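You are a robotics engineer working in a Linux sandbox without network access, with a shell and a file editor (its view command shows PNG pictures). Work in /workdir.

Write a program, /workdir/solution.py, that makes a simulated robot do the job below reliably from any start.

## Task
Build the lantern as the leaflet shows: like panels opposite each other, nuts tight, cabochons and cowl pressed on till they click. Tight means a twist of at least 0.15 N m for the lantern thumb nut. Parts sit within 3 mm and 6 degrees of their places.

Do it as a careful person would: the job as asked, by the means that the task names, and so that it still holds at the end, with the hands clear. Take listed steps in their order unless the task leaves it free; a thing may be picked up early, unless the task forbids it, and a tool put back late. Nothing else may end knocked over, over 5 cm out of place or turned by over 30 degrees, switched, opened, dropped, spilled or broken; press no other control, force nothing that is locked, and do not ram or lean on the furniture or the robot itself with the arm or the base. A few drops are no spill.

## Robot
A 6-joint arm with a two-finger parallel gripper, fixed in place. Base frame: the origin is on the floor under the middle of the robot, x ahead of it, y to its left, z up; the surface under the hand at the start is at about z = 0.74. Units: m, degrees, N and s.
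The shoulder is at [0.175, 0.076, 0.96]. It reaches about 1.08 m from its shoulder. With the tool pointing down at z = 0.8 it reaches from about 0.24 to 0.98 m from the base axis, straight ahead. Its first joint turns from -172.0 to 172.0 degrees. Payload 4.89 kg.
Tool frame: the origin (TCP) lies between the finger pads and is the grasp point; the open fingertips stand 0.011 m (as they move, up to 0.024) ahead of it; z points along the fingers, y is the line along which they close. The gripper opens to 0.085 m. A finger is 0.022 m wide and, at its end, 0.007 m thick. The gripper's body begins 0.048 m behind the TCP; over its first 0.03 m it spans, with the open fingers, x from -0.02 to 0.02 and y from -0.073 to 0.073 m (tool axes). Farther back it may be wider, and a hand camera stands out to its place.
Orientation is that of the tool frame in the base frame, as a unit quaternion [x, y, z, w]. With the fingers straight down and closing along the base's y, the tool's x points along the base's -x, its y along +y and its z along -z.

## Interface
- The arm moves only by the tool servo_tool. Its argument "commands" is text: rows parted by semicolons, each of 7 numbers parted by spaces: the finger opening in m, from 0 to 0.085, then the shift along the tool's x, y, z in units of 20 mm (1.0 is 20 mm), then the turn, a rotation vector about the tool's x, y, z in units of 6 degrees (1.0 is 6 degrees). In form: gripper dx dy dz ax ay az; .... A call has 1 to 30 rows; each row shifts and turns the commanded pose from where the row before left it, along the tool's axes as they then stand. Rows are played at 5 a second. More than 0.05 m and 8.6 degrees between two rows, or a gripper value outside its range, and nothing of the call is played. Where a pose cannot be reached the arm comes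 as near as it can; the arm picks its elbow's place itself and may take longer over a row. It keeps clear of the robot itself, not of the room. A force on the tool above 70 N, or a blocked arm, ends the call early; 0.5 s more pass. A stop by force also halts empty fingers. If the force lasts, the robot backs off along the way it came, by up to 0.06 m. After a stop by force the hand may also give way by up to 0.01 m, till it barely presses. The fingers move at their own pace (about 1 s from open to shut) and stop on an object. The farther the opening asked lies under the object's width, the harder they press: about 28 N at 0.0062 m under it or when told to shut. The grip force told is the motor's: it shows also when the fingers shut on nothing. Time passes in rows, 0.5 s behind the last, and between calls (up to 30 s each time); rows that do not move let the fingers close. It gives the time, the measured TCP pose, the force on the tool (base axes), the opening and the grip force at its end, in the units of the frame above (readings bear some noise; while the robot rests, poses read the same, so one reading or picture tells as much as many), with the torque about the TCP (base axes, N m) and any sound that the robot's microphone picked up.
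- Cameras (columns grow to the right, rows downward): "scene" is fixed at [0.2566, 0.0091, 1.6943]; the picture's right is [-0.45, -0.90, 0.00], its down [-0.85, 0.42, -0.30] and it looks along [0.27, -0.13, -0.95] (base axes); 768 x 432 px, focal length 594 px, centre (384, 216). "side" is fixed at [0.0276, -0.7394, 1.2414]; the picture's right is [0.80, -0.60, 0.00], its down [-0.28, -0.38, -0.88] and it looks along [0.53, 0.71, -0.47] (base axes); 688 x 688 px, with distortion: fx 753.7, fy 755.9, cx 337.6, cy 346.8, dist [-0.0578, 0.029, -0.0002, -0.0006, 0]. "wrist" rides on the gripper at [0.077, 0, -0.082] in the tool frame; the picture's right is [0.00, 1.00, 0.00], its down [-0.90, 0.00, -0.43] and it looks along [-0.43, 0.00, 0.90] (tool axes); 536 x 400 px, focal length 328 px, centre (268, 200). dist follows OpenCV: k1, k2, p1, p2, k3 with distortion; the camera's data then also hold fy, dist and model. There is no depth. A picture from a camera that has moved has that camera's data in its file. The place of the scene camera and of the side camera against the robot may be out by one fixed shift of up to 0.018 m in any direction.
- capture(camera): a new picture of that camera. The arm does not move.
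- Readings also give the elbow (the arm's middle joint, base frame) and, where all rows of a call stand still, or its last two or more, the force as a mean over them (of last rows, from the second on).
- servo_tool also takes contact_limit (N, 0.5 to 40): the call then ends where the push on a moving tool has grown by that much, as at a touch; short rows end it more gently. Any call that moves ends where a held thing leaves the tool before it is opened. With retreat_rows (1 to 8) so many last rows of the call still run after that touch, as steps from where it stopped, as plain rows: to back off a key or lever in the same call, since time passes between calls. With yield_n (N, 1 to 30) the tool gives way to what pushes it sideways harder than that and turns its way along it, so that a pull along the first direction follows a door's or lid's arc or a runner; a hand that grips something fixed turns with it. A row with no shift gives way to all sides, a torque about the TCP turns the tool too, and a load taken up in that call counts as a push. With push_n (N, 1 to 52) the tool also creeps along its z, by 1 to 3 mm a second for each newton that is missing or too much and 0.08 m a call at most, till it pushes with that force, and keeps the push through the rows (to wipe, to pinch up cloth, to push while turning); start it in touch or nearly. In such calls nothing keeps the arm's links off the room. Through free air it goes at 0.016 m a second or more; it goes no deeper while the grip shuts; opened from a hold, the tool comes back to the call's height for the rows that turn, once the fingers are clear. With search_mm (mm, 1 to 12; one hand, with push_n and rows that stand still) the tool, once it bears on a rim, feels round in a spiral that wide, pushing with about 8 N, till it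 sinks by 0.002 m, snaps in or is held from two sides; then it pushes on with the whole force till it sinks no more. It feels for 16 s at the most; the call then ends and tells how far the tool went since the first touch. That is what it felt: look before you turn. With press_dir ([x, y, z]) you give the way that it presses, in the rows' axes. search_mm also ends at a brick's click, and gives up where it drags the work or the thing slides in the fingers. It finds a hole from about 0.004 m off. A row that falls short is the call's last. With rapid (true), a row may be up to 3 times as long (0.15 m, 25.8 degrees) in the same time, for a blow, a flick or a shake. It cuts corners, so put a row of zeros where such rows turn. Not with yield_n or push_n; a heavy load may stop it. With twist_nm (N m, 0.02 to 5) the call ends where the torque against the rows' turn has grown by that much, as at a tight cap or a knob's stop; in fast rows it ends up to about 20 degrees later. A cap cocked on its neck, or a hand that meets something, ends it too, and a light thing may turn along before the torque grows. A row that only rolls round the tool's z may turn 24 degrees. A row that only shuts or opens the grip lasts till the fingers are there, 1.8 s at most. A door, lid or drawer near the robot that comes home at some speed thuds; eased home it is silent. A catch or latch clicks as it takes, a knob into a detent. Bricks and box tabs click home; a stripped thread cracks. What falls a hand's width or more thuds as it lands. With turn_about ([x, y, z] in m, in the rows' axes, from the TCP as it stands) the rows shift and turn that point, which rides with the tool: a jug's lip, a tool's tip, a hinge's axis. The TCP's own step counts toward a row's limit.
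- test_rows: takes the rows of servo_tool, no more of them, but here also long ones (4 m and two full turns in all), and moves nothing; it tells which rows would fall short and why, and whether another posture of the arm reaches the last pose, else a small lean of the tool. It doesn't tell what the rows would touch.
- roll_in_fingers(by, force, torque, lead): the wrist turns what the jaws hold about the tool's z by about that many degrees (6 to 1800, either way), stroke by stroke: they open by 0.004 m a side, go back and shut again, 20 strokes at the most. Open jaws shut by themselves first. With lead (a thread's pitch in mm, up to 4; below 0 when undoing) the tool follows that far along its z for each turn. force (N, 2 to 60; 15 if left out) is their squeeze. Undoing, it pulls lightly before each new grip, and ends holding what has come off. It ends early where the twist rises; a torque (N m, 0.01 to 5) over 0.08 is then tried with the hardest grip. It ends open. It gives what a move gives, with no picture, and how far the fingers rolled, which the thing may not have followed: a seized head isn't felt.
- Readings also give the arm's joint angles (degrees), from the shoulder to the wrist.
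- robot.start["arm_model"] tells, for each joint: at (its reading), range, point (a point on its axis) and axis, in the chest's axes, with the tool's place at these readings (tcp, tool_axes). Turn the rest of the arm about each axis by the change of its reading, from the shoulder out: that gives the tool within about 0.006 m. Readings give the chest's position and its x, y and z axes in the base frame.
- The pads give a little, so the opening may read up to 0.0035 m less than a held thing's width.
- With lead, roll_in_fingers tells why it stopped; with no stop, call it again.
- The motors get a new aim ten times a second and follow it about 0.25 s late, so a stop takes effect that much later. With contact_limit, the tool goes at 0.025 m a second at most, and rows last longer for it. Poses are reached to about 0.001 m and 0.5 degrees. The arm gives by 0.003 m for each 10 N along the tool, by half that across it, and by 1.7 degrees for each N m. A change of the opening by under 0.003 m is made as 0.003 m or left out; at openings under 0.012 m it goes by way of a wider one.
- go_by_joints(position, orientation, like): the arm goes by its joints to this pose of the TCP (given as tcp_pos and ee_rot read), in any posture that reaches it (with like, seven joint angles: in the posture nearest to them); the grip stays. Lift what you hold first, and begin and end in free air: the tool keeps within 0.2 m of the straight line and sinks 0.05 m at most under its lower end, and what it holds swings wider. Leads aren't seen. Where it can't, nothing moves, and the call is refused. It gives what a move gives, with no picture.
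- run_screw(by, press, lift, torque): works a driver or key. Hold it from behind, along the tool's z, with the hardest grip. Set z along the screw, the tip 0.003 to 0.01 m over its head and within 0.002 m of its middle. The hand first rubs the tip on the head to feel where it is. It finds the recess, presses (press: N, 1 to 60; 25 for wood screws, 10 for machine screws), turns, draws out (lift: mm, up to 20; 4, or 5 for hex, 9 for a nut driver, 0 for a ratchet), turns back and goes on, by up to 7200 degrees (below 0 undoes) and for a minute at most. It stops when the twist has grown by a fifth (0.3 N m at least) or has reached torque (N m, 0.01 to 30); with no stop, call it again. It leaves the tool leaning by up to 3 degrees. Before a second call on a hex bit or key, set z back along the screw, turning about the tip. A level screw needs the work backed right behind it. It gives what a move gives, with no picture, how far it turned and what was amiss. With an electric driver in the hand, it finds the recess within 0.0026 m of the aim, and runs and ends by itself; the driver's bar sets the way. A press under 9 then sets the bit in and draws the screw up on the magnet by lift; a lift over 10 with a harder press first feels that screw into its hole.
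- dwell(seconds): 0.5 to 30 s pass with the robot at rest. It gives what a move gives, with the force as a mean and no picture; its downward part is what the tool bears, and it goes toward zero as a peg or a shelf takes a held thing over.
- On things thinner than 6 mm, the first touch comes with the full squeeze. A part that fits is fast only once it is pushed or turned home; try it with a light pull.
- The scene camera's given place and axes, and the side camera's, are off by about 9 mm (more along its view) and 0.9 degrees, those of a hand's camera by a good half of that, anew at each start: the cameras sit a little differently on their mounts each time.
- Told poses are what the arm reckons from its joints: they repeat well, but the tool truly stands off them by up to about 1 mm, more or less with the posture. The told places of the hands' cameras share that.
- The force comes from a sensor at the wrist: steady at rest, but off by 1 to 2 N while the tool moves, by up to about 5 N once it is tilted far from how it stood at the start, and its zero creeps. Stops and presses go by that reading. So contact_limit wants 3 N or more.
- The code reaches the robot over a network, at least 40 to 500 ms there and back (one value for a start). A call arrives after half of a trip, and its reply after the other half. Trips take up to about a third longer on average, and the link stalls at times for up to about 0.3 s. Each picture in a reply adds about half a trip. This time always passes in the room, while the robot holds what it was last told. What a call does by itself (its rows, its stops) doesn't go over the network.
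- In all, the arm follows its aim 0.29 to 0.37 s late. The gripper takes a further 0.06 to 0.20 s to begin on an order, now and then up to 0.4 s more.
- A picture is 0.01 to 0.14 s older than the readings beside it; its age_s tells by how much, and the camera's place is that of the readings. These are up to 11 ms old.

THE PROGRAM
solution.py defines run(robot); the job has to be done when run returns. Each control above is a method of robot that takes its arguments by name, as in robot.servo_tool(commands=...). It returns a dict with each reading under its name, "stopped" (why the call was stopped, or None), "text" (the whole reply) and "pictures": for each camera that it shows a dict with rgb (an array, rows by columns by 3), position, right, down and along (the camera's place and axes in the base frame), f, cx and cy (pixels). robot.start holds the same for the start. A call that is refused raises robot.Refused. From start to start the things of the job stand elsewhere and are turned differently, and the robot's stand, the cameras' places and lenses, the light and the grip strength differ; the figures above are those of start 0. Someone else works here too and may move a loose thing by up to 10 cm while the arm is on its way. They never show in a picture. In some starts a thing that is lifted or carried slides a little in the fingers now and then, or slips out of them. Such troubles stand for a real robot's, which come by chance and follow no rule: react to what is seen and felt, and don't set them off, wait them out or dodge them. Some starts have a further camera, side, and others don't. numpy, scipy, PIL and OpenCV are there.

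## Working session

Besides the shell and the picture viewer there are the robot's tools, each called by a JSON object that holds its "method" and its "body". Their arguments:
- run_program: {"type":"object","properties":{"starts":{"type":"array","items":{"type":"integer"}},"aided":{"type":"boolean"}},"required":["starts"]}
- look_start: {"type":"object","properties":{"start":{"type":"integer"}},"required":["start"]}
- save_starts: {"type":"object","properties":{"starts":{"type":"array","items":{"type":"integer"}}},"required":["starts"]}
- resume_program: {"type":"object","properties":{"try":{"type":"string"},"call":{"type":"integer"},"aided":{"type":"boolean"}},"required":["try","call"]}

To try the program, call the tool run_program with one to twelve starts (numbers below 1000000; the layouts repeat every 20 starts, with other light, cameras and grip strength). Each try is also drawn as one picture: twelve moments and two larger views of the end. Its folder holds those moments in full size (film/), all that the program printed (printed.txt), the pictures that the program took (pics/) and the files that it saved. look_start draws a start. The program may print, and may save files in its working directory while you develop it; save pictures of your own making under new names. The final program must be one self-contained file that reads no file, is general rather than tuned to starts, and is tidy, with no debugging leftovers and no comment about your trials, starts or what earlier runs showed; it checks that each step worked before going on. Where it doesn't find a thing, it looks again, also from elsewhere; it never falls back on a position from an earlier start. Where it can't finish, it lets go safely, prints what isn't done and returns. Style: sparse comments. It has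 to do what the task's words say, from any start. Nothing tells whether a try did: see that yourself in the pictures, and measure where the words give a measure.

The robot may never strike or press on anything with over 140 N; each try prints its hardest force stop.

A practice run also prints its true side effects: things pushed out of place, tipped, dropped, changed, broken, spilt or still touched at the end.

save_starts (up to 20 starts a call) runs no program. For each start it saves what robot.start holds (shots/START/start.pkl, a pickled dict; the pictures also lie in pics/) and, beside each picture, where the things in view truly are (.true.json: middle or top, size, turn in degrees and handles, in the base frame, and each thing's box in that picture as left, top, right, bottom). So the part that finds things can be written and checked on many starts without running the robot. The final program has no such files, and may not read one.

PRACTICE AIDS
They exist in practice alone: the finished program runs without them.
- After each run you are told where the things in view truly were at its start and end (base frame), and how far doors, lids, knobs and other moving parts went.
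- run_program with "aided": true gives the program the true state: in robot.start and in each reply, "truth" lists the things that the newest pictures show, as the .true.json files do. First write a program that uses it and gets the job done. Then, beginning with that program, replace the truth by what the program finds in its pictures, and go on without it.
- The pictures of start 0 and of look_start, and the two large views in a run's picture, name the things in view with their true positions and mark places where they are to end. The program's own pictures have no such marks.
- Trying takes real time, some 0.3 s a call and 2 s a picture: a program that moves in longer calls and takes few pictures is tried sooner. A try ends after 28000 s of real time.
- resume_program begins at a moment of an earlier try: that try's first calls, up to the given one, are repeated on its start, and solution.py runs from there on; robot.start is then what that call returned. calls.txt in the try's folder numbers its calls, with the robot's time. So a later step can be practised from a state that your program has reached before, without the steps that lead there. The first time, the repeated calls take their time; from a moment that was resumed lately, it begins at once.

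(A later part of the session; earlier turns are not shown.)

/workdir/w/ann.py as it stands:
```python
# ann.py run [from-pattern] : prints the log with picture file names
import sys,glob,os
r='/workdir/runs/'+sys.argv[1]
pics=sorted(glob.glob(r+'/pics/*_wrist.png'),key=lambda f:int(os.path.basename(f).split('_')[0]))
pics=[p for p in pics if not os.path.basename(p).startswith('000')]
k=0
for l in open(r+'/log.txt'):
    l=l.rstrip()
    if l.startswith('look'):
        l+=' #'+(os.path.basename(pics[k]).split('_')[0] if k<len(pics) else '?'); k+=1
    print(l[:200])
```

{"method": "run_program", "body": {"starts": [27,28,30,34,31,32,33,35,39,40,41,42]}}

```text
start 27: the program ran to its end; ended at 1141 s after 416 calls; force stops 0; side effects: none; picture: runs/018_start27/film.png
truly, at the start (base frame, m): lantern base middle [0.667, -0.206, 0.796], turned -176.0 degrees; grooved post middle [0.737, 0.087, 0.788], turned -99.0 degrees; grooved post middle [0.728, 0.034, 0.788], turned -99.0 degrees; grooved post middle [0.719, -0.02, 0.788], turned -99.0 degrees; grooved post middle [0.71, -0.073, 0.788], turned -99.0 degrees; brass lantern panel middle [0.585, 0.088, 0.785], turned -99.0 degrees; brass lantern panel middle [0.635, -0.036, 0.785], turned -99.0 degrees; copper lantern panel middle [0.566, -0.025, 0.785], turned -99.0 degrees; copper lantern panel middle [0.654, 0.076, 0.785], turned -99.0 degrees; candle cup middle [0.692, -0.538, 0.754], turned -90.0 degrees; tea light middle [0.774, -0.569, 0.762], turned -35.0 degrees; lantern roof middle [0.738, -0.392, 0.765], turned 109.0 degrees; lantern thumb nut middle [0.628, -0.364, 0.761], turned -90.0 degrees; resin cabochon middle [0.562, -0.415, 0.762], turned -90.0 degrees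; lantern thumb nut middle [0.633, -0.406, 0.761], turned 46.0 degrees; resin cabochon middle [0.562, -0.462, 0.762], turned -90.0 degrees
truly, at the end (base frame, m): lantern base middle [0.667, -0.206, 0.796], turned -176.0 degrees; grooved post middle [0.715, -0.247, 0.794], turned -86.0 degrees; grooved post middle [0.625, -0.254, 0.794], turned -85.0 degrees; grooved post middle [0.618, -0.164, 0.794], turned -86.0 degrees; grooved post middle [0.708, -0.158, 0.794], turned -86.0 degrees; brass lantern panel middle [0.622, -0.209, 0.795], turned -86.0 degrees; brass lantern panel middle [0.712, -0.202, 0.795], turned -86.0 degrees; copper lantern panel middle [0.664, -0.16, 0.795], turned -176.0 degrees; copper lantern panel middle [0.67, -0.25, 0.795], turned -176.0 degrees; candle cup middle [0.667, -0.206, 0.776], turned -86.0 degrees; tea light middle [0.667, -0.206, 0.786], turned -30.0 degrees; lantern roof middle [0.734, -0.392, 0.765], turned 105.0 degrees; lantern thumb nut middle [0.628, -0.364, 0.761], turned -90.0 degrees; resin cabochon middle [0.562, -0.415, 0.762], turned -90.0 degrees; lantern thumb nut middle [0.633, -0.406, 0.761], turned 46.0 degrees; resin cabochon middle [0.562, -0.462, 0.762], turned -90.0 degrees
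Setback: the roof did not go in
Setback: the roof did not go in
Setback: the roof did not go in
Setback: the roof did not go in
Setback: the roof did not go in
Setback: the roof did not go in
Setback: the roof did not go in
Setback: the roof did not go in
Setback: the roof did not go in
Stopped: the roof could not be fitted
Not fitted: roof, thumb nut, thumb nut, thumb nut, thumb nut, cabochon, cabochon, cabochon, cabochon, cowl

start 28: the program ran to its end; ended at 1343 s after 508 calls; force stops 0; side effects: none; picture: runs/018_start28/film.png
truly, at the start (base frame, m): lantern base middle [0.704, -0.262, 0.796], turned -119.0 degrees; grooved post middle [0.745, 0.04, 0.788], turned -96.0 degrees; grooved post middle [0.739, -0.014, 0.788], turned -96.0 degrees; grooved post middle [0.733, -0.068, 0.788], turned -96.0 degrees; grooved post middle [0.727, -0.121, 0.788], turned -96.0 degrees; brass lantern panel middle [0.593, 0.032, 0.785], turned -96.0 degrees; brass lantern panel middle [0.65, -0.089, 0.785], turned -96.0 degrees; copper lantern panel middle [0.58, -0.081, 0.785], turned -96.0 degrees; copper lantern panel middle [0.663, 0.025, 0.785], turned -96.0 degrees; candle cup middle [0.69, -0.586, 0.754], turned -89.0 degrees; tea light middle [0.768, -0.585, 0.762], turned -89.0 degrees; lantern roof middle [0.735, -0.46, 0.765], turned -89.0 degrees; lantern thumb nut middle [0.624, -0.413, 0.761], turned -89.0 degrees; resin cabochon middle [0.583, -0.484, 0.762], turned -11.0 degrees; lantern thumb nut middle [0.625, -0.467, 0.761], turned -89.0 degrees; resin cabochon middle [0.572, -0.526, 0.762], turned 71.0 degrees
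truly, at the end (base frame, m): lantern base middle [0.704, -0.262, 0.796], turned -119.0 degrees; grooved post middle [0.765, -0.245, 0.794], turned -121.0 degrees; grooved post middle [0.721, -0.324, 0.794], turned -119.0 degrees; grooved post middle [0.643, -0.28, 0.794], turned -118.0 degrees; grooved post middle [0.687, -0.201, 0.794], turned -119.0 degrees; brass lantern panel middle [0.682, -0.301, 0.795], turned -29.0 degrees; brass lantern panel middle [0.726, -0.223, 0.795], turned -29.0 degrees; copper lantern panel middle [0.664, -0.241, 0.795], turned -119.0 degrees; copper lantern panel middle [0.743, -0.285, 0.795], turned -119.0 degrees; candle cup middle [0.705, -0.263, 0.776], turned -88.0 degrees; tea light middle [0.705, -0.263, 0.786], turned -111.0 degrees; lantern roof middle [0.704, -0.263, 0.849], turned -119.0 degrees; lantern thumb nut middle [0.686, -0.201, 0.847], turned -126.0 degrees; resin cabochon middle [0.583, -0.484, 0.762], turned -11.0 degrees; lantern thumb nut middle [0.662, -0.452, 0.765], turned -21.0 degrees; resin cabochon middle [0.572, -0.526, 0.762], turned 71.0 degrees
Setback: stopped in row 8: the held thing left the tool; the commanded pose is now the measured one
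Setback: stopped in row 5: the held thing left the tool; the commanded pose is now the measured one
Setback: stopped in row 5: the held thing left the tool; the commanded pose is now the measured one
Setback: stopped in row 4: the held thing left the tool; the commanded pose is now the measured one
Setback: the thumb nut was in the way of the fingers
Setback: the thumb nut was in the way of the fingers
Setback: the thumb nut was in the way of the fingers
Setback: the thumb nut was in the way of the fingers
Setback: the thumb nut was in the way of the fingers
Setback: the thumb nut was in the way of the fingers
Setback: the thumb nut was in the way of the fingers
Stopped: the thumb nut could not be fitted
Not fitted: thumb nut, thumb nut, cabochon, cabochon, cabochon, cabochon, cowl

start 30: the program ran to its end; ended at 1409 s after 431 calls; force stops 0; side effects: none; picture: runs/018_start30/film.png
truly, at the start (base frame, m): lantern base middle [0.588, -0.176, 0.796], turned -142.0 degrees; grooved post middle [0.604, 0.146, 0.788], turned -95.0 degrees; grooved post middle [0.599, 0.092, 0.788], turned -95.0 degrees; grooved post middle [0.594, 0.039, 0.788], turned -95.0 degrees; grooved post middle [0.589, -0.015, 0.788], turned -95.0 degrees; brass lantern panel middle [0.453, 0.136, 0.785], turned -95.0 degrees; brass lantern panel middle [0.512, 0.016, 0.785], turned -95.0 degrees; copper lantern panel middle [0.443, 0.022, 0.785], turned -95.0 degrees; copper lantern panel middle [0.523, 0.13, 0.785], turned -95.0 degrees; candle cup middle [0.542, -0.488, 0.754], turned -90.0 degrees; tea light middle [0.62, -0.461, 0.762], turned -27.0 degrees; lantern roof middle [0.588, -0.362, 0.765], turned -90.0 degrees; lantern thumb nut middle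 [0.478, -0.314, 0.761], turned -90.0 degrees; resin cabochon middle [0.444, -0.438, 0.762], turned 103.0 degrees; lantern thumb nut middle [0.488, -0.378, 0.761], turned -72.0 degrees; resin cabochon middle [0.412, -0.412, 0.762], turned -90.0 degrees
truly, at the end (base frame, m): lantern base middle [0.588, -0.176, 0.796], turned -142.0 degrees; grooved post middle [0.651, -0.183, 0.794], turned -52.0 degrees; grooved post middle [0.58, -0.24, 0.794], turned -51.0 degrees; grooved post middle [0.525, -0.169, 0.794], turned -52.0 degrees; grooved post middle [0.595, -0.113, 0.794], turned -51.0 degrees; brass lantern panel middle [0.552, -0.205, 0.795], turned 128.0 degrees; brass lantern panel middle [0.623, -0.148, 0.795], turned -51.0 degrees; copper lantern panel middle [0.56, -0.141, 0.795], turned -142.0 degrees; copper lantern panel middle [0.616, -0.212, 0.795], turned -142.0 degrees; candle cup middle [0.588, -0.176, 0.776], turned -97.0 degrees; tea light middle [0.588, -0.177, 0.786], turned -33.0 degrees; lantern roof middle [0.587, -0.176, 0.849], turned -142.0 degrees; lantern thumb nut middle [0.595, -0.113, 0.847], turned -148.0 degrees; resin cabochon middle [0.559, -0.142, 0.848], turned 5.0 degrees; lantern thumb nut middle [0.525, -0.169, 0.847], turned -105.0 degrees; resin cabochon middle [0.621, -0.149, 0.848], turned -97.0 degrees
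The lantern is built.

start 34: the program ran to its end; ended at 1595 s after 440 calls; force stops 0; side effects: none; picture: runs/018_start34/film.png
truly, at the start (base frame, m): lantern base middle [0.693, -0.204, 0.796], turned 175.0 degrees; grooved post middle [0.717, 0.141, 0.788], turned -91.0 degrees; grooved post middle [0.716, 0.087, 0.788], turned -91.0 degrees; grooved post middle [0.715, 0.033, 0.788], turned -91.0 degrees; grooved post middle [0.714, -0.021, 0.788], turned -91.0 degrees; brass lantern panel middle [0.566, 0.119, 0.785], turned -91.0 degrees; brass lantern panel middle [0.635, 0.004, 0.785], turned -91.0 degrees; copper lantern panel middle [0.565, 0.005, 0.785], turned -91.0 degrees; copper lantern panel middle [0.636, 0.118, 0.785], turned -91.0 degrees; candle cup middle [0.642, -0.487, 0.754], turned -89.0 degrees; tea light middle [0.72, -0.486, 0.762], turned -89.0 degrees; lantern roof middle [0.686, -0.36, 0.765], turned -89.0 degrees; lantern thumb nut middle [0.575, -0.314, 0.761], turned -89.0 degrees; resin cabochon middle [0.51, -0.366, 0.762], turned -89.0 degrees; lantern thumb nut middle [0.593, -0.365, 0.761], turned 81.0 degrees; resin cabochon middle [0.533, -0.406, 0.762], turned -56.0 degrees
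truly, at the end (base frame, m): lantern base middle [0.693, -0.204, 0.796], turned 176.0 degrees; grooved post middle [0.742, -0.162, 0.794], turned -94.0 degrees; grooved post middle [0.735, -0.252, 0.794], turned -96.0 degrees; grooved post middle [0.645, -0.245, 0.794], turned -95.0 degrees; grooved post middle [0.652, -0.155, 0.794], turned -94.0 degrees; brass lantern panel middle [0.69, -0.249, 0.795], turned -4.0 degrees; brass lantern panel middle [0.697, -0.159, 0.795], turned -5.0 degrees; copper lantern panel middle [0.649, -0.201, 0.795], turned -95.0 degrees; copper lantern panel middle [0.739, -0.207, 0.795], turned -94.0 degrees; candle cup middle [0.693, -0.204, 0.776], turned -93.0 degrees; tea light middle [0.693, -0.204, 0.786], turned -93.0 degrees; lantern roof middle [0.693, -0.204, 0.849], turned -95.0 degrees; lantern thumb nut middle [0.652, -0.155, 0.847], turned -171.0 degrees; resin cabochon middle [0.697, -0.16, 0.848], turned -3.0 degrees; lantern thumb nut middle [0.735, -0.252, 0.847], turned 46.0 degrees; resin cabochon middle [0.65, -0.2, 0.848], turned -60.0 degrees
The lantern is built.

start 31: the program ran to its end; ended at 1244 s after 734 calls; force stops 0; side effects: none; picture: runs/018_start31/film.png
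truly, at the start (base frame, m): lantern base middle [0.538, -0.128, 0.796], turned -109.0 degrees; grooved post middle [0.556, 0.196, 0.788], turned -90.0 degrees; grooved post middle [0.556, 0.142, 0.788], turned -90.0 degrees; grooved post middle [0.556, 0.088, 0.788], turned -90.0 degrees; grooved post middle [0.556, 0.034, 0.788], turned -90.0 degrees; brass lantern panel middle [0.406, 0.172, 0.785], turned -90.0 degrees; brass lantern panel middle [0.476, 0.058, 0.785], turned -90.0 degrees; copper lantern panel middle [0.406, 0.058, 0.785], turned -90.0 degrees; copper lantern panel middle [0.476, 0.172, 0.785], turned -90.0 degrees; candle cup middle [0.495, -0.44, 0.754], turned -94.0 degrees; tea light middle [0.573, -0.445, 0.762], turned -94.0 degrees; lantern roof middle [0.54, -0.296, 0.765], turned -85.0 degrees; lantern thumb nut middle [0.443, -0.262, 0.761], turned -94.0 degrees; resin cabochon middle [0.4, -0.302, 0.762], turned -18.0 degrees; lantern thumb nut middle [0.439, -0.316, 0.761], turned -94.0 degrees; resin cabochon middle [0.37, -0.355, 0.762], turned -94.0 degrees
truly, at the end (base frame, m): lantern base middle [0.538, -0.128, 0.796], turned -109.0 degrees; grooved post middle [0.596, -0.1, 0.794], turned -109.0 degrees; grooved post middle [0.566, -0.185, 0.794], turned -109.0 degrees; grooved post middle [0.481, -0.156, 0.794], turned -109.0 degrees; grooved post middle [0.51, -0.071, 0.794], turned -109.0 degrees; brass lantern panel middle [0.406, 0.172, 0.785], turned -90.0 degrees; brass lantern panel middle [0.554, -0.085, 0.795], turned -19.0 degrees; copper lantern panel middle [0.496, -0.114, 0.795], turned -109.0 degrees; copper lantern panel middle [0.523, -0.17, 0.795], turned -19.0 degrees; candle cup middle [0.538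, -0.128, 0.776], turned -96.0 degrees; tea light middle [0.539, -0.128, 0.786], turned -98.0 degrees; lantern roof middle [0.54, -0.296, 0.765], turned -85.0 degrees; lantern thumb nut middle [0.443, -0.262, 0.761], turned -94.0 degrees; resin cabochon middle [0.4, -0.302, 0.762], turned -18.0 degrees; lantern thumb nut middle [0.439, -0.316, 0.761], turned -94.0 degrees; resin cabochon middle [0.37, -0.355, 0.762], turned -94.0 degrees
Setback: the panel is not where it was
Setback: the panel is not where it was
Setback: the panel is not where it was
Setback: the panel is not where it was
Setback: no panel was found
Setback: no panel was found
Setback: no panel was found
Setback: no panel was found
Setback: no panel was found
Setback: no panel was found
Setback: no panel was found
Setback: no panel was found
Setback: no panel was found
Stopped: the panel could not be fitted
Not fitted: panel, roof, thumb nut, thumb nut, thumb nut, thumb nut, cabochon, cabochon, cabochon, cabochon, cowl

start 32: the program ran to its end; ended at 1474 s after 459 calls; force stops 0; side effects: none; picture: runs/018_start32/film.png
truly, at the start (base frame, m): lantern base middle [0.465, -0.107, 0.796], turned -84.0 degrees; grooved post middle [0.528, 0.183, 0.788], turned -96.0 degrees; grooved post middle [0.522, 0.13, 0.788], turned -96.0 degrees; grooved post middle [0.517, 0.076, 0.788], turned -96.0 degrees; grooved post middle [0.511, 0.022, 0.788], turned -96.0 degrees; brass lantern panel middle [0.376, 0.175, 0.785], turned -96.0 degrees; brass lantern panel middle [0.435, 0.054, 0.785], turned -96.0 degrees; copper lantern panel middle [0.365, 0.061, 0.785], turned -96.0 degrees; copper lantern panel middle [0.446, 0.168, 0.785], turned -96.0 degrees; candle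 cup middle [0.492, -0.438, 0.754], turned -90.0 degrees; tea light middle [0.57, -0.438, 0.762], turned -90.0 degrees; lantern roof middle [0.535, -0.287, 0.765], turned 39.0 degrees; lantern thumb nut middle [0.428, -0.264, 0.761], turned -90.0 degrees; resin cabochon middle [0.366, -0.302, 0.762], turned -10.0 degrees; lantern thumb nut middle [0.428, -0.318, 0.761], turned -90.0 degrees; resin cabochon middle [0.362, -0.362, 0.762], turned -90.0 degrees
truly, at the end (base frame, m): lantern base middle [0.464, -0.107, 0.796], turned -83.0 degrees; grooved post middle [0.515, -0.146, 0.794], turned -83.0 degrees; grooved post middle [0.425, -0.157, 0.794], turned -83.0 degrees; grooved post middle [0.414, -0.068, 0.794], turned -83.0 degrees; grooved post middle [0.504, -0.057, 0.794], turned -83.0 degrees; brass lantern panel middle [0.419, -0.112, 0.795], turned -83.0 degrees; brass lantern panel middle [0.509, -0.101, 0.795], turned -83.0 degrees; copper lantern panel middle [0.46, -0.062, 0.795], turned -173.0 degrees; copper lantern panel middle [0.47, -0.152, 0.795], turned -173.0 degrees; candle cup middle [0.464, -0.107, 0.776], turned -83.0 degrees; tea light middle [0.464, -0.107, 0.786], turned -83.0 degrees; lantern roof middle [0.464, -0.108, 0.849], turned 7.0 degrees; lantern thumb nut middle [0.503, -0.057, 0.847], turned -122.0 degrees; resin cabochon middle [0.507, -0.102, 0.848], turned -3.0 degrees; lantern thumb nut middle [0.414, -0.068, 0.847], turned -111.0 degrees; resin cabochon middle [0.458, -0.064, 0.848], turned 167.0 degrees
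Setback: stopped in row 7: the held thing left the tool; the commanded pose is now the measured one
Setback: stopped in row 6: the held thing left the tool; the commanded pose is now the measured one
The lantern is built.

start 33: the program ran to its end; ended at 1771 s after 571 calls; force stops 0; side effects: none; picture: runs/018_start33/film.png
truly, at the start (base frame, m): lantern base middle [0.627, -0.269, 0.796], turned -39.0 degrees; grooved post middle [0.651, 0.045, 0.788], turned -95.0 degrees; grooved post middle [0.646, -0.009, 0.788], turned -95.0 degrees; grooved post middle [0.642, -0.063, 0.788], turned -95.0 degrees; grooved post middle [0.637, -0.117, 0.788], turned -95.0 degrees; brass lantern panel middle [0.5, 0.034, 0.785], turned -95.0 degrees; brass lantern panel middle [0.559, -0.085, 0.785], turned -95.0 degrees; copper lantern panel middle [0.49, -0.079, 0.785], turned -95.0 degrees; copper lantern panel middle [0.57, 0.028, 0.785], turned -95.0 degrees; candle cup middle [0.592, -0.595, 0.754], turned -89.0 degrees; tea light middle [0.67, -0.593, 0.762], turned -89.0 degrees; lantern roof middle [0.636, -0.468, 0.765], turned -89.0 degrees; lantern thumb nut middle [0.543, -0.417, 0.761], turned 173.0 degrees; resin cabochon middle [0.46, -0.474, 0.762], turned -89.0 degrees; lantern thumb nut middle [0.514, -0.464, 0.761], turned 54.0 degrees; resin cabochon middle [0.482, -0.508, 0.762], turned -32.0 degrees
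truly, at the end (base frame, m): lantern base middle [0.628, -0.272, 0.796], turned -40.0 degrees; grooved post middle [0.692, -0.266, 0.794], turned -130.0 degrees; grooved post middle [0.634, -0.336, 0.794], turned -130.0 degrees; grooved post middle [0.565, -0.278, 0.794], turned -130.0 degrees; grooved post middle [0.622, -0.209, 0.794], turned -129.0 degrees; brass lantern panel middle [0.6, -0.308, 0.795], turned -40.0 degrees; brass lantern panel middle [0.658, -0.238, 0.795], turned -40.0 degrees; copper lantern panel middle [0.594, -0.244, 0.795], turned -130.0 degrees; copper lantern panel middle [0.663, -0.302, 0.795], turned -130.0 degrees; candle cup middle [0.628, -0.273, 0.776], turned 94.0 degrees; tea light middle [0.627, -0.273, 0.786], turned -84.0 degrees; lantern roof middle [0.628, -0.273, 0.849], turned -40.0 degrees; lantern thumb nut middle [0.623, -0.209, 0.847], turned 143.0 degrees; resin cabochon middle [0.657, -0.239, 0.848], turned 14.0 degrees; lantern thumb nut middle [0.634, -0.336, 0.847], turned 36.0 degrees; resin cabochon middle [0.595, -0.244, 0.848], turned -27.0 degrees
Setback: stopped in row 7: the held thing left the tool; the commanded pose is now the measured one
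Setback: stopped in row 10: the held thing left the tool; the commanded pose is now the measured one
Setback: stopped in row 6: the held thing left the tool; the commanded pose is now the measured one
Setback: the cabochon is not where it was
The lantern is built.

start 35: the program ran to its end; ended at 1652 s after 465 calls; force stops 0; side effects: none; picture: runs/018_start35/film.png
truly, at the start (base frame, m): lantern base middle [0.567, -0.223, 0.796], turned 1.0 degrees; grooved post middle [0.606, 0.096, 0.788], turned -90.0 degrees; grooved post middle [0.606, 0.042, 0.788], turned -90.0 degrees; grooved post middle [0.606, -0.012, 0.788], turned -90.0 degrees; grooved post middle [0.606, -0.066, 0.788], turned -90.0 degrees; brass lantern panel middle [0.456, 0.072, 0.785], turned -90.0 degrees; brass lantern panel middle [0.526, -0.042, 0.785], turned -90.0 degrees; copper lantern panel middle [0.456, -0.042, 0.785], turned -90.0 degrees; copper lantern panel middle [0.526, 0.072, 0.785], turned -90.0 degrees; candle cup middle [0.543, -0.525, 0.754], turned -87.0 degrees; tea light middle [0.624, -0.494, 0.762], turned 145.0 degrees; lantern roof middle [0.583, -0.397, 0.765], turned -87.0 degrees; lantern thumb nut middle [0.486, -0.111, 0.75], turned 74.0 degrees; resin cabochon middle [0.407, -0.409, 0.762], turned -87.0 degrees; lantern thumb nut middle [0.473, -0.408, 0.761], turned -87.0 degrees; resin cabochon middle [0.433, -0.455, 0.762], turned 168.0 degrees
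truly, at the end (base frame, m): lantern base middle [0.567, -0.223, 0.796], turned 1.0 degrees; grooved post middle [0.613, -0.268, 0.794], turned -89.0 degrees; grooved post middle [0.522, -0.269, 0.794], turned -89.0 degrees; grooved post middle [0.522, -0.179, 0.794], turned -89.0 degrees; grooved post middle [0.611, -0.178, 0.794], turned -89.0 degrees; brass lantern panel middle [0.522, -0.224, 0.795], turned -89.0 degrees; brass lantern panel middle [0.612, -0.223, 0.795], turned -89.0 degrees; copper lantern panel middle [0.566, -0.178, 0.795], turned -179.0 degrees; copper lantern panel middle [0.567, -0.268, 0.795], turned -180.0 degrees; candle cup middle [0.567, -0.223, 0.776], turned -86.0 degrees; tea light middle [0.566, -0.224, 0.786], turned 146.0 degrees; lantern roof middle [0.567, -0.224, 0.849], turned -89.0 degrees; lantern thumb nut middle [0.613, -0.268, 0.847], turned -166.0 degrees; resin cabochon middle [0.611, -0.223, 0.848], turned -84.0 degrees; lantern thumb nut middle [0.611, -0.178, 0.847], turned -113.0 degrees; resin cabochon middle [0.567, -0.18, 0.848], turned 79.0 degrees
The lantern is built.

start 39: the program ran to its end; ended at 1436 s after 423 calls; force stops 0; side effects: none; picture: runs/018_start39/film.png
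truly, at the start (base frame, m): lantern base middle [0.512, -0.159, 0.796], turned -19.0 degrees; grooved post middle [0.608, 0.134, 0.788], turned -96.0 degrees; grooved post middle [0.602, 0.081, 0.788], turned -96.0 degrees; grooved post middle [0.596, 0.027, 0.788], turned -96.0 degrees; grooved post middle [0.59, -0.027, 0.788], turned -96.0 degrees; brass lantern panel middle [0.456, 0.127, 0.785], turned -96.0 degrees; brass lantern panel middle [0.513, 0.006, 0.785], turned -96.0 degrees; copper lantern panel middle [0.444, 0.014, 0.785], turned -96.0 degrees; copper lantern panel middle [0.526, 0.119, 0.785], turned -96.0 degrees; candle cup middle [0.539, -0.481, 0.754], turned -91.0 degrees; tea light middle [0.604, -0.483, 0.762], turned -79.0 degrees; lantern roof middle [0.587, -0.356, 0.765], turned -91.0 degrees; lantern thumb nut middle [0.478, -0.306, 0.761], turned -91.0 degrees; resin cabochon middle [0.401, -0.343, 0.762], turned 151.0 degrees; lantern thumb nut middle [0.46, -0.354, 0.761], turned 84.0 degrees; resin cabochon middle [0.41, -0.402, 0.762], turned -91.0 degrees
truly, at the end (base frame, m): lantern base middle [0.512, -0.159, 0.796], turned -18.0 degrees; grooved post middle [0.569, -0.13, 0.794], turned -108.0 degrees; grooved post middle [0.542, -0.216, 0.794], turned -108.0 degrees; grooved post middle [0.456, -0.188, 0.794], turned -108.0 degrees; grooved post middle [0.483, -0.103, 0.794], turned -107.0 degrees; brass lantern panel middle [0.499, -0.203, 0.795], turned -18.0 degrees; brass lantern panel middle [0.527, -0.117, 0.795], turned -18.0 degrees; copper lantern panel middle [0.47, -0.146, 0.795], turned -108.0 degrees; copper lantern panel middle [0.556, -0.173, 0.795], turned -108.0 degrees; candle cup middle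 [0.512, -0.16, 0.776], turned -93.0 degrees; tea light middle [0.512, -0.16, 0.786], turned -81.0 degrees; lantern roof middle [0.513, -0.16, 0.849], turned -108.0 degrees; lantern thumb nut middle [0.483, -0.103, 0.847], turned -120.0 degrees; resin cabochon middle [0.526, -0.118, 0.848], turned -121.0 degrees; lantern thumb nut middle [0.456, -0.188, 0.847], turned 51.0 degrees; resin cabochon middle [0.499, -0.202, 0.848], turned -4.0 degrees
The lantern is built.

start 40: the program ran to its end; ended at 1421 s after 417 calls; force stops 0; side effects: none; picture: runs/018_start40/film.png
truly, at the start (base frame, m): lantern base middle [0.491, -0.146, 0.796], turned -90.0 degrees; grooved post middle [0.556, 0.196, 0.788], turned -90.0 degrees; grooved post middle [0.556, 0.142, 0.788], turned -90.0 degrees; grooved post middle [0.556, 0.088, 0.788], turned -90.0 degrees; grooved post middle [0.556, 0.034, 0.788], turned -90.0 degrees; brass lantern panel middle [0.406, 0.172, 0.785], turned -90.0 degrees; brass lantern panel middle [0.476, 0.058, 0.785], turned -90.0 degrees; copper lantern panel middle [0.406, 0.058, 0.785], turned -90.0 degrees; copper lantern panel middle [0.476, 0.172, 0.785], turned -90.0 degrees; candle cup middle [0.492, -0.438, 0.754], turned -90.0 degrees; tea light middle [0.554, -0.412, 0.762], turned 173.0 degrees; lantern roof middle [0.538, -0.312, 0.765], turned -90.0 degrees; lantern thumb nut middle [0.5, -0.03, 0.747], turned 95.0 degrees; resin cabochon middle [0.392, -0.307, 0.762], turned 124.0 degrees; lantern thumb nut middle [0.428, -0.318, 0.761], turned -90.0 degrees; resin cabochon middle [0.362, -0.362, 0.762], turned -90.0 degrees
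truly, at the end (base frame, m): lantern base middle [0.491, -0.145, 0.796], turned -90.0 degrees; grooved post middle [0.536, -0.191, 0.794], turned -90.0 degrees; grooved post middle [0.446, -0.19, 0.794], turned -91.0 degrees; grooved post middle [0.446, -0.101, 0.794], turned -90.0 degrees; grooved post middle [0.537, -0.101, 0.794], turned -90.0 degrees; brass lantern panel middle [0.447, -0.146, 0.795], turned -90.0 degrees; brass lantern panel middle [0.536, -0.146, 0.795], turned -90.0 degrees; copper lantern panel middle [0.492, -0.101, 0.795], turned 0.0 degrees; copper lantern panel middle [0.491, -0.191, 0.795], turned 180.0 degrees; candle cup middle [0.492, -0.146, 0.776], turned -91.0 degrees; tea light middle [0.491, -0.145, 0.786], turned 173.0 degrees; lantern roof middle [0.491, -0.145, 0.849], turned -90.0 degrees; lantern thumb nut middle [0.536, -0.1, 0.847], turned 96.0 degrees; resin cabochon middle [0.535, -0.145, 0.848], turned 124.0 degrees; lantern thumb nut middle [0.446, -0.1, 0.847], turned -113.0 degrees; resin cabochon middle [0.491, -0.101, 0.848], turned 0.0 degrees
The lantern is built.

start 41: the program ran to its end; ended at 401 s after 204 calls; force stops 0; side effects: none; picture: runs/018_start41/film.png
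truly, at the start (base frame, m): lantern base middle [0.586, -0.227, 0.796], turned 65.0 degrees; grooved post middle [0.659, 0.095, 0.788], turned -95.0 degrees; grooved post middle [0.655, 0.041, 0.788], turned -95.0 degrees; grooved post middle [0.65, -0.013, 0.788], turned -95.0 degrees; grooved post middle [0.645, -0.067, 0.788], turned -95.0 degrees; brass lantern panel middle [0.508, 0.084, 0.785], turned -95.0 degrees; brass lantern panel middle [0.568, -0.036, 0.785], turned -95.0 degrees; copper lantern panel middle [0.498, -0.029, 0.785], turned -95.0 degrees; copper lantern panel middle [0.578, 0.078, 0.785], turned -95.0 degrees; candle cup middle [0.598, -0.534, 0.754], turned -88.0 degrees; tea light middle [0.676, -0.531, 0.762], turned -88.0 degrees; lantern roof middle [0.64, -0.406, 0.765], turned -88.0 degrees; lantern thumb nut middle [0.528, -0.362, 0.761], turned -88.0 degrees; resin cabochon middle [0.499, -0.457, 0.762], turned -176.0 degrees; lantern thumb nut middle [0.53, -0.416, 0.761], turned -88.0 degrees; resin cabochon middle [0.471, -0.403, 0.762], turned -29.0 degrees
truly, at the end (base frame, m): lantern base middle [0.586, -0.227, 0.796], turned 65.0 degrees; grooved post middle [0.659, 0.095, 0.788], turned -95.0 degrees; grooved post middle [0.655, 0.041, 0.788], turned -95.0 degrees; grooved post middle [0.65, -0.013, 0.788], turned -95.0 degrees; grooved post middle [0.645, -0.067, 0.788], turned -95.0 degrees; brass lantern panel middle [0.508, 0.084, 0.785], turned -95.0 degrees; brass lantern panel middle [0.568, -0.036, 0.785], turned -95.0 degrees; copper lantern panel middle [0.498, -0.029, 0.785], turned -95.0 degrees; copper lantern panel middle [0.578, 0.078, 0.785], turned -95.0 degrees; candle cup middle [0.587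, -0.227, 0.776], turned -83.0 degrees; tea light middle [0.676, -0.531, 0.762], turned -88.0 degrees; lantern roof middle [0.64, -0.406, 0.765], turned -88.0 degrees; lantern thumb nut middle [0.528, -0.362, 0.761], turned -88.0 degrees; resin cabochon middle [0.499, -0.457, 0.762], turned -176.0 degrees; lantern thumb nut middle [0.53, -0.416, 0.761], turned -88.0 degrees; resin cabochon middle [0.471, -0.403, 0.762], turned -29.0 degrees
Setback: the tea light is not where it was
Setback: the tea light is not where it was
Setback: the tea light is not where it was
Setback: the tea light is not where it was
Setback: the tea light is not where it was
Setback: the tea light is not where it was
Setback: the tea light is not where it was
Setback: the tea light is not where it was
Setback: the tea light is not where it was
Stopped: the tea light could not be fitted
Not fitted: tea light, post, post, post, post, panel, panel, panel, panel, roof, thumb nut, thumb nut, thumb nut, thumb nut, cabochon, cabochon, cabochon, cabochon, cowl

start 42: the program ran to its end; ended at 888 s after 452 calls; force stops 0; side effects: none; picture: runs/018_start42/film.png
truly, at the start (base frame, m): lantern base middle [0.548, -0.101, 0.796], turned 177.0 degrees; grooved post middle [0.606, 0.196, 0.788], turned -90.0 degrees; grooved post middle [0.606, 0.142, 0.788], turned -90.0 degrees; grooved post middle [0.606, 0.088, 0.788], turned -90.0 degrees; grooved post middle [0.606, 0.034, 0.788], turned -90.0 degrees; brass lantern panel middle [0.456, 0.172, 0.785], turned -90.0 degrees; brass lantern panel middle [0.526, 0.058, 0.785], turned -90.0 degrees; copper lantern panel middle [0.456, 0.058, 0.785], turned -90.0 degrees; copper lantern panel middle [0.526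, 0.172, 0.785], turned -90.0 degrees; candle cup middle [0.542, -0.438, 0.754], turned -90.0 degrees; tea light middle [0.612, -0.464, 0.762], turned -25.0 degrees; lantern roof middle [0.588, -0.312, 0.765], turned -90.0 degrees; lantern thumb nut middle [0.473, -0.206, 0.747], turned 40.0 degrees; resin cabochon middle [0.412, -0.315, 0.762], turned -90.0 degrees; lantern thumb nut middle [0.478, -0.318, 0.761], turned -90.0 degrees; resin cabochon middle [0.412, -0.362, 0.762], turned -90.0 degrees
truly, at the end (base frame, m): lantern base middle [0.548, -0.101, 0.796], turned 177.0 degrees; grooved post middle [0.595, -0.059, 0.794], turned -93.0 degrees; grooved post middle [0.59, -0.148, 0.794], turned -93.0 degrees; grooved post middle [0.501, -0.144, 0.794], turned -93.0 degrees; grooved post middle [0.505, -0.054, 0.794], turned -93.0 degrees; brass lantern panel middle [0.546, -0.146, 0.795], turned -3.0 degrees; brass lantern panel middle [0.551, -0.056, 0.795], turned -3.0 degrees; copper lantern panel middle [0.456, 0.058, 0.785], turned -90.0 degrees; copper lantern panel middle [0.503, -0.1, 0.795], turned -93.0 degrees; candle cup middle [0.547, -0.101, 0.776], turned -93.0 degrees; tea light middle [0.546, -0.101, 0.786], turned -27.0 degrees; lantern roof middle [0.588, -0.312, 0.765], turned -90.0 degrees; lantern thumb nut middle [0.473, -0.206, 0.747], turned 40.0 degrees; resin cabochon middle [0.412, -0.315, 0.762], turned -90.0 degrees; lantern thumb nut middle [0.478, -0.318, 0.761], turned -90.0 degrees; resin cabochon middle [0.412, -0.362, 0.762], turned -90.0 degrees
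Setback: the panel is not where it was
Setback: the panel is not where it was
Setback: the panel is not where it was
Setback: the panel is not where it was
Setback: the panel is not where it was
Setback: the panel is not where it was
Setback: the panel is not where it was
Setback: the panel is not where it was
Setback: the panel is not where it was
Setback: the panel is not where it was
Stopped: the panel could not be fitted
Not fitted: panel, roof, thumb nut, thumb nut, thumb nut, thumb nut, cabochon, cabochon, cabochon, cabochon, cowl
```

```bash
cd /workdir/w; python ann.py 018_start41 | grep -A16 "== light" | cut -c1-140; python ann.py 018_start41 | grep "found light" | head -3; echo; python ann.py 018_start42 | grep "found panel" | head -6;  python ann.py 018_start42 | awk '/== panel/,0' | grep -B3 "confirm\|SETB\|found\|in place" | grep -v "^--\|lantern\|lowered\|over\|held" | cut -c1-140 | head -70
```

```text
== light 107.4
look 50.0 #058
  confirm light [ 675.69 -530.83  753.97] [-0.57 -0.    0.04] 0.0 0.0 0.16
SETBACK the tea light is not where it was 111.0 [ 676.1 -531.1  890.9] 50.0
look 84.7 #063
look 84.7 #065
look 84.7 #068
look 84.7 #071
look 84.7 #074
look 84.7 #076
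look 84.7 #078
look 84.7 #081
look 84.7 #083
look 84.7 #085
  found light [ 676.14 -530.51  753.92] 0 0.83 99
look 50.0 #088
  confirm light [ 675.93 -530.92  753.99] [-0.21 -0.42  0.07] 0.0 0.0 0.16
  found light [ 676.27 -530.83  753.93] 0 0.82 99
  found light [ 676.14 -530.51  753.92] 0 0.83 99
  found light [ 676.13 -530.77  753.94] 0 0.82 99

  found panel [528.42 172.   744.22] 2 0.82 99
  found panel [457.66  58.13 744.45] 2 0.78 134
  found panel [458.27 172.1  744.34] 2 0.76 70
  found panel [528.14  58.13 744.6 ] 2 0.76 70
  found panel [458.28  58.13 744.5 ] 2 0.45 99
  found panel [527.06 171.93 744.44] 0 0.4 99
== panel 298.9
look 19.8 #168
look 19.8 #170
  confirm panel [528.54  58.18 744.77] [0.39 0.05 0.18] 2.5 0.0 0.64
look 60.0 #188
  in place 1.5 0.44 0.38
== panel 341.7
look 20.1 #190
look 20.1 #192
  confirm panel [458.28 172.4  745.06] [0.01 0.3  0.72] 2.4 0.1 0.62
look 60.4 #210
  in place 3.0 0.22 0.2
look 85.1 #214
look 85.1 #216
  in place -1.0 0.6 0.6
== panel 394.2
look 18.2 #219
look 18.2 #221
  confirm panel [458.2   58.53 743.86] [ 0.54  0.4  -0.59] 1.8 0.1 0.21
SETBACK the panel is not where it was 402.5 [402.8  77.9 891.3] 18.2
look 85.1 #225
look 85.1 #227
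look 85.1 #230
  found panel [458.28  58.13 744.5 ] 2 0.45 99
  found panel [527.06 171.93 744.44] 0 0.4 99
look 20.1 #232
look 20.1 #234
  confirm panel [528.55 172.43 744.81] [0.13 0.43 0.59] 2.5 0.0 0.5
look 60.0 #251
  in place 0.5 0.52 0.51
look 84.7 #263
look 84.7 #265
look 84.7 #267
  found panel [457.83  57.95 744.42] 2 0.74 149
look 19.4 #270
look 19.4 #272
  confirm panel [458.71  58.08 744.65] [0.88 0.13 0.23] 2.6 0.0 0.22
SETBACK the panel is not where it was 496.6 [402.9  77.3 891.1] 19.4
look 85.1 #276
look 85.1 #278
look 85.1 #280
  found panel [458.22  58.2  744.62] 2 0.45 99
look 85.1 #292
look 85.1 #294
look 85.1 #296
  found panel [457.69  57.95 744.25] 2 0.68 149
look 17.9 #298
look 17.9 #300
  confirm panel [458.58  58.25 744.89] [0.89 0.29 0.64] 2.6 0.0 0.27
SETBACK the panel is not where it was 545.1 [402.2  77.9 891.5] 17.9
look 84.7 #305
look 84.7 #307
look 84.7 #309
  found panel [458.23  58.11 744.42] 2 0.44 99
look 84.7 #320
look 84.7 #322
look 84.7 #325
  found panel [457.95  57.99 744.2 ] 2 0.7 149
look 18.6 #327
look 18.6 #329
  confirm panel [458.75  58.   744.48] [0.8  0.01 0.28] 2.7 -0.0 0.25
SETBACK the panel is not where it was 592.8 [402.7  78.4 892.2] 18.6
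look 85.1 #333
look 85.1 #335
look 85.1 #337
  found panel [458.35  58.01 744.41] 2 0.45 99
look 85.1 #349
look 85.1 #351
look 85.1 #353
  found panel [457.73  58.05 744.36] 2 0.7 149
```

```bash
cd /workdir/w; python ann.py 018_start31 | grep "found panel" | head -8;  python ann.py 018_start31 | awk '/== panel/,0' | grep -B2 "confirm\|SETB\|found\|in place\|==" | grep -v "^--\|lantern\|lowered\|over\|held" | cut -c1-140 | head -90
```

```text
  found panel [477.54  58.35 744.09] 2 0.82 99
  found panel [477.47 172.44 744.05] 2 0.77 114
  found panel [407.24  58.66 744.16] 2 0.62 70
  found panel [407.39 172.46 744.08] 2 0.53 70
  found panel [407.44  58.71 744.34] 2 0.42 99
  found panel [407.49 172.46 744.4 ] 2 0.33 99
  found panel [406.98  58.61 744.19] 2 0.56 114
  found panel [407.57  58.81 744.04] 2 0.44 99
== panel 287.7
look 19.6 #168
look 19.6 #170
  confirm panel [477.88  59.03 744.4 ] [0.34 0.67 0.31] 2.2 0.1 0.59
look 60.4 #188
  in place 0.0 0.13 0.13
look 85.3 #195
  in place 0.0 0.4 0.4
== panel 337.6
look 18.8 #197
look 18.8 #199
  confirm panel [477.77 172.92 744.37] [0.3  0.48 0.32] 2.4 -0.0 0.61
look 60.4 #217
  in place 2.0 0.32 0.3
== panel 378.0
look 18.0 #219
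look 18.0 #221
  confirm panel [407.79  59.09 744.36] [0.55 0.43 0.2 ] 2.3 0.1 0.33
SETBACK the panel is not where it was 383.7 [352.3  78.7 891.4] 18.0
look 85.3 #227
look 85.3 #229
  found panel [407.44  58.71 744.34] 2 0.42 99
  found panel [407.49 172.46 744.4 ] 2 0.33 99
look 85.3 #243
look 85.3 #245
  found panel [406.98  58.61 744.19] 2 0.56 114
look 18.0 #248
look 18.0 #250
  confirm panel [406.79  59.24 744.03] [-0.19  0.63 -0.16] 0.9 -0.0 0.25
SETBACK the panel is not where it was 429.5 [352.1  79.2 891.2] 18.0
look 84.8 #256
look 84.8 #258
  found panel [407.57  58.81 744.04] 2 0.44 99
look 84.8 #272
look 84.8 #274
  found panel [407.03  58.69 744.28] 2 0.56 114
look 18.4 #276
look 18.4 #279
  confirm panel [407.78  58.67 744.04] [ 0.75 -0.02 -0.23] 2.4 0.1 0.3
SETBACK the panel is not where it was 474.8 [351.5  78.8 892.5] 18.4
look 85.3 #285
look 85.3 #287
  found panel [407.77  59.06 743.91] 2 0.44 99
look 85.3 #301
look 85.3 #303
  found panel [406.91  58.49 744.04] 2 0.56 114
look 17.6 #305
look 17.6 #307
  confirm panel [407.89  59.28 744.52] [0.98 0.79 0.48] 2.3 0.2 0.27
SETBACK the panel is not where it was 519.6 [353.1  78.7 890.7] 17.6
look 84.8 #314
look 84.8 #316
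  found panel [407.58  58.63 744.07] 2 0.43 99
look 84.8 #329
look 84.8 #331
  found panel [408.37 171.64 744.42] 3 0.68 1
  found panel [406.98  58.4  744.1 ] 2 0.56 114
look 18.0 #334
look 18.0 #336
  confirm panel [407.71  59.06 744.43] [0.73 0.66 0.33] 2.3 0.0 0.38
look 60.8 #353
  in place 1.0 0.59 0.57
== panel 598.3
look 85.3 #398
look 85.3 #400
SETBACK no panel was found 664.9 [ 420.2 -450.5 1080.7] 85.3
look 85.3 #447
look 85.3 #449
SETBACK no panel was found 735.6 [ 420.2  270.7 1080.1] 85.3
look 85.3 #495
look 85.3 #497
SETBACK no panel was found 806.5 [ 419.5 -450.4 1079.8] 85.3
look 85.3 #544
look 85.3 #546
SETBACK no panel was found 877.7 [ 419.1  270.2 1080.9] 85.3
look 85.3 #592
look 85.3 #594
SETBACK no panel was found 950.1 [ 419.8 -450.2 1080.3] 85.3
look 85.3 #641
look 85.3 #643
SETBACK no panel was found 1021.6 [ 419.6  269.6 1081.4] 85.3
look 85.3 #689
look 85.3 #691
SETBACK no panel was found 1093.3 [ 420.7 -450.5 1080.2] 85.3
look 85.3 #737
look 85.3 #739
SETBACK no panel was found 1164.1 [ 419.6  269.9 1080.2] 85.3
look 85.3 #785
look 85.3 #787
SETBACK no panel was found 1236.1 [ 419.8 -449.5 1080.5] 85.3
```

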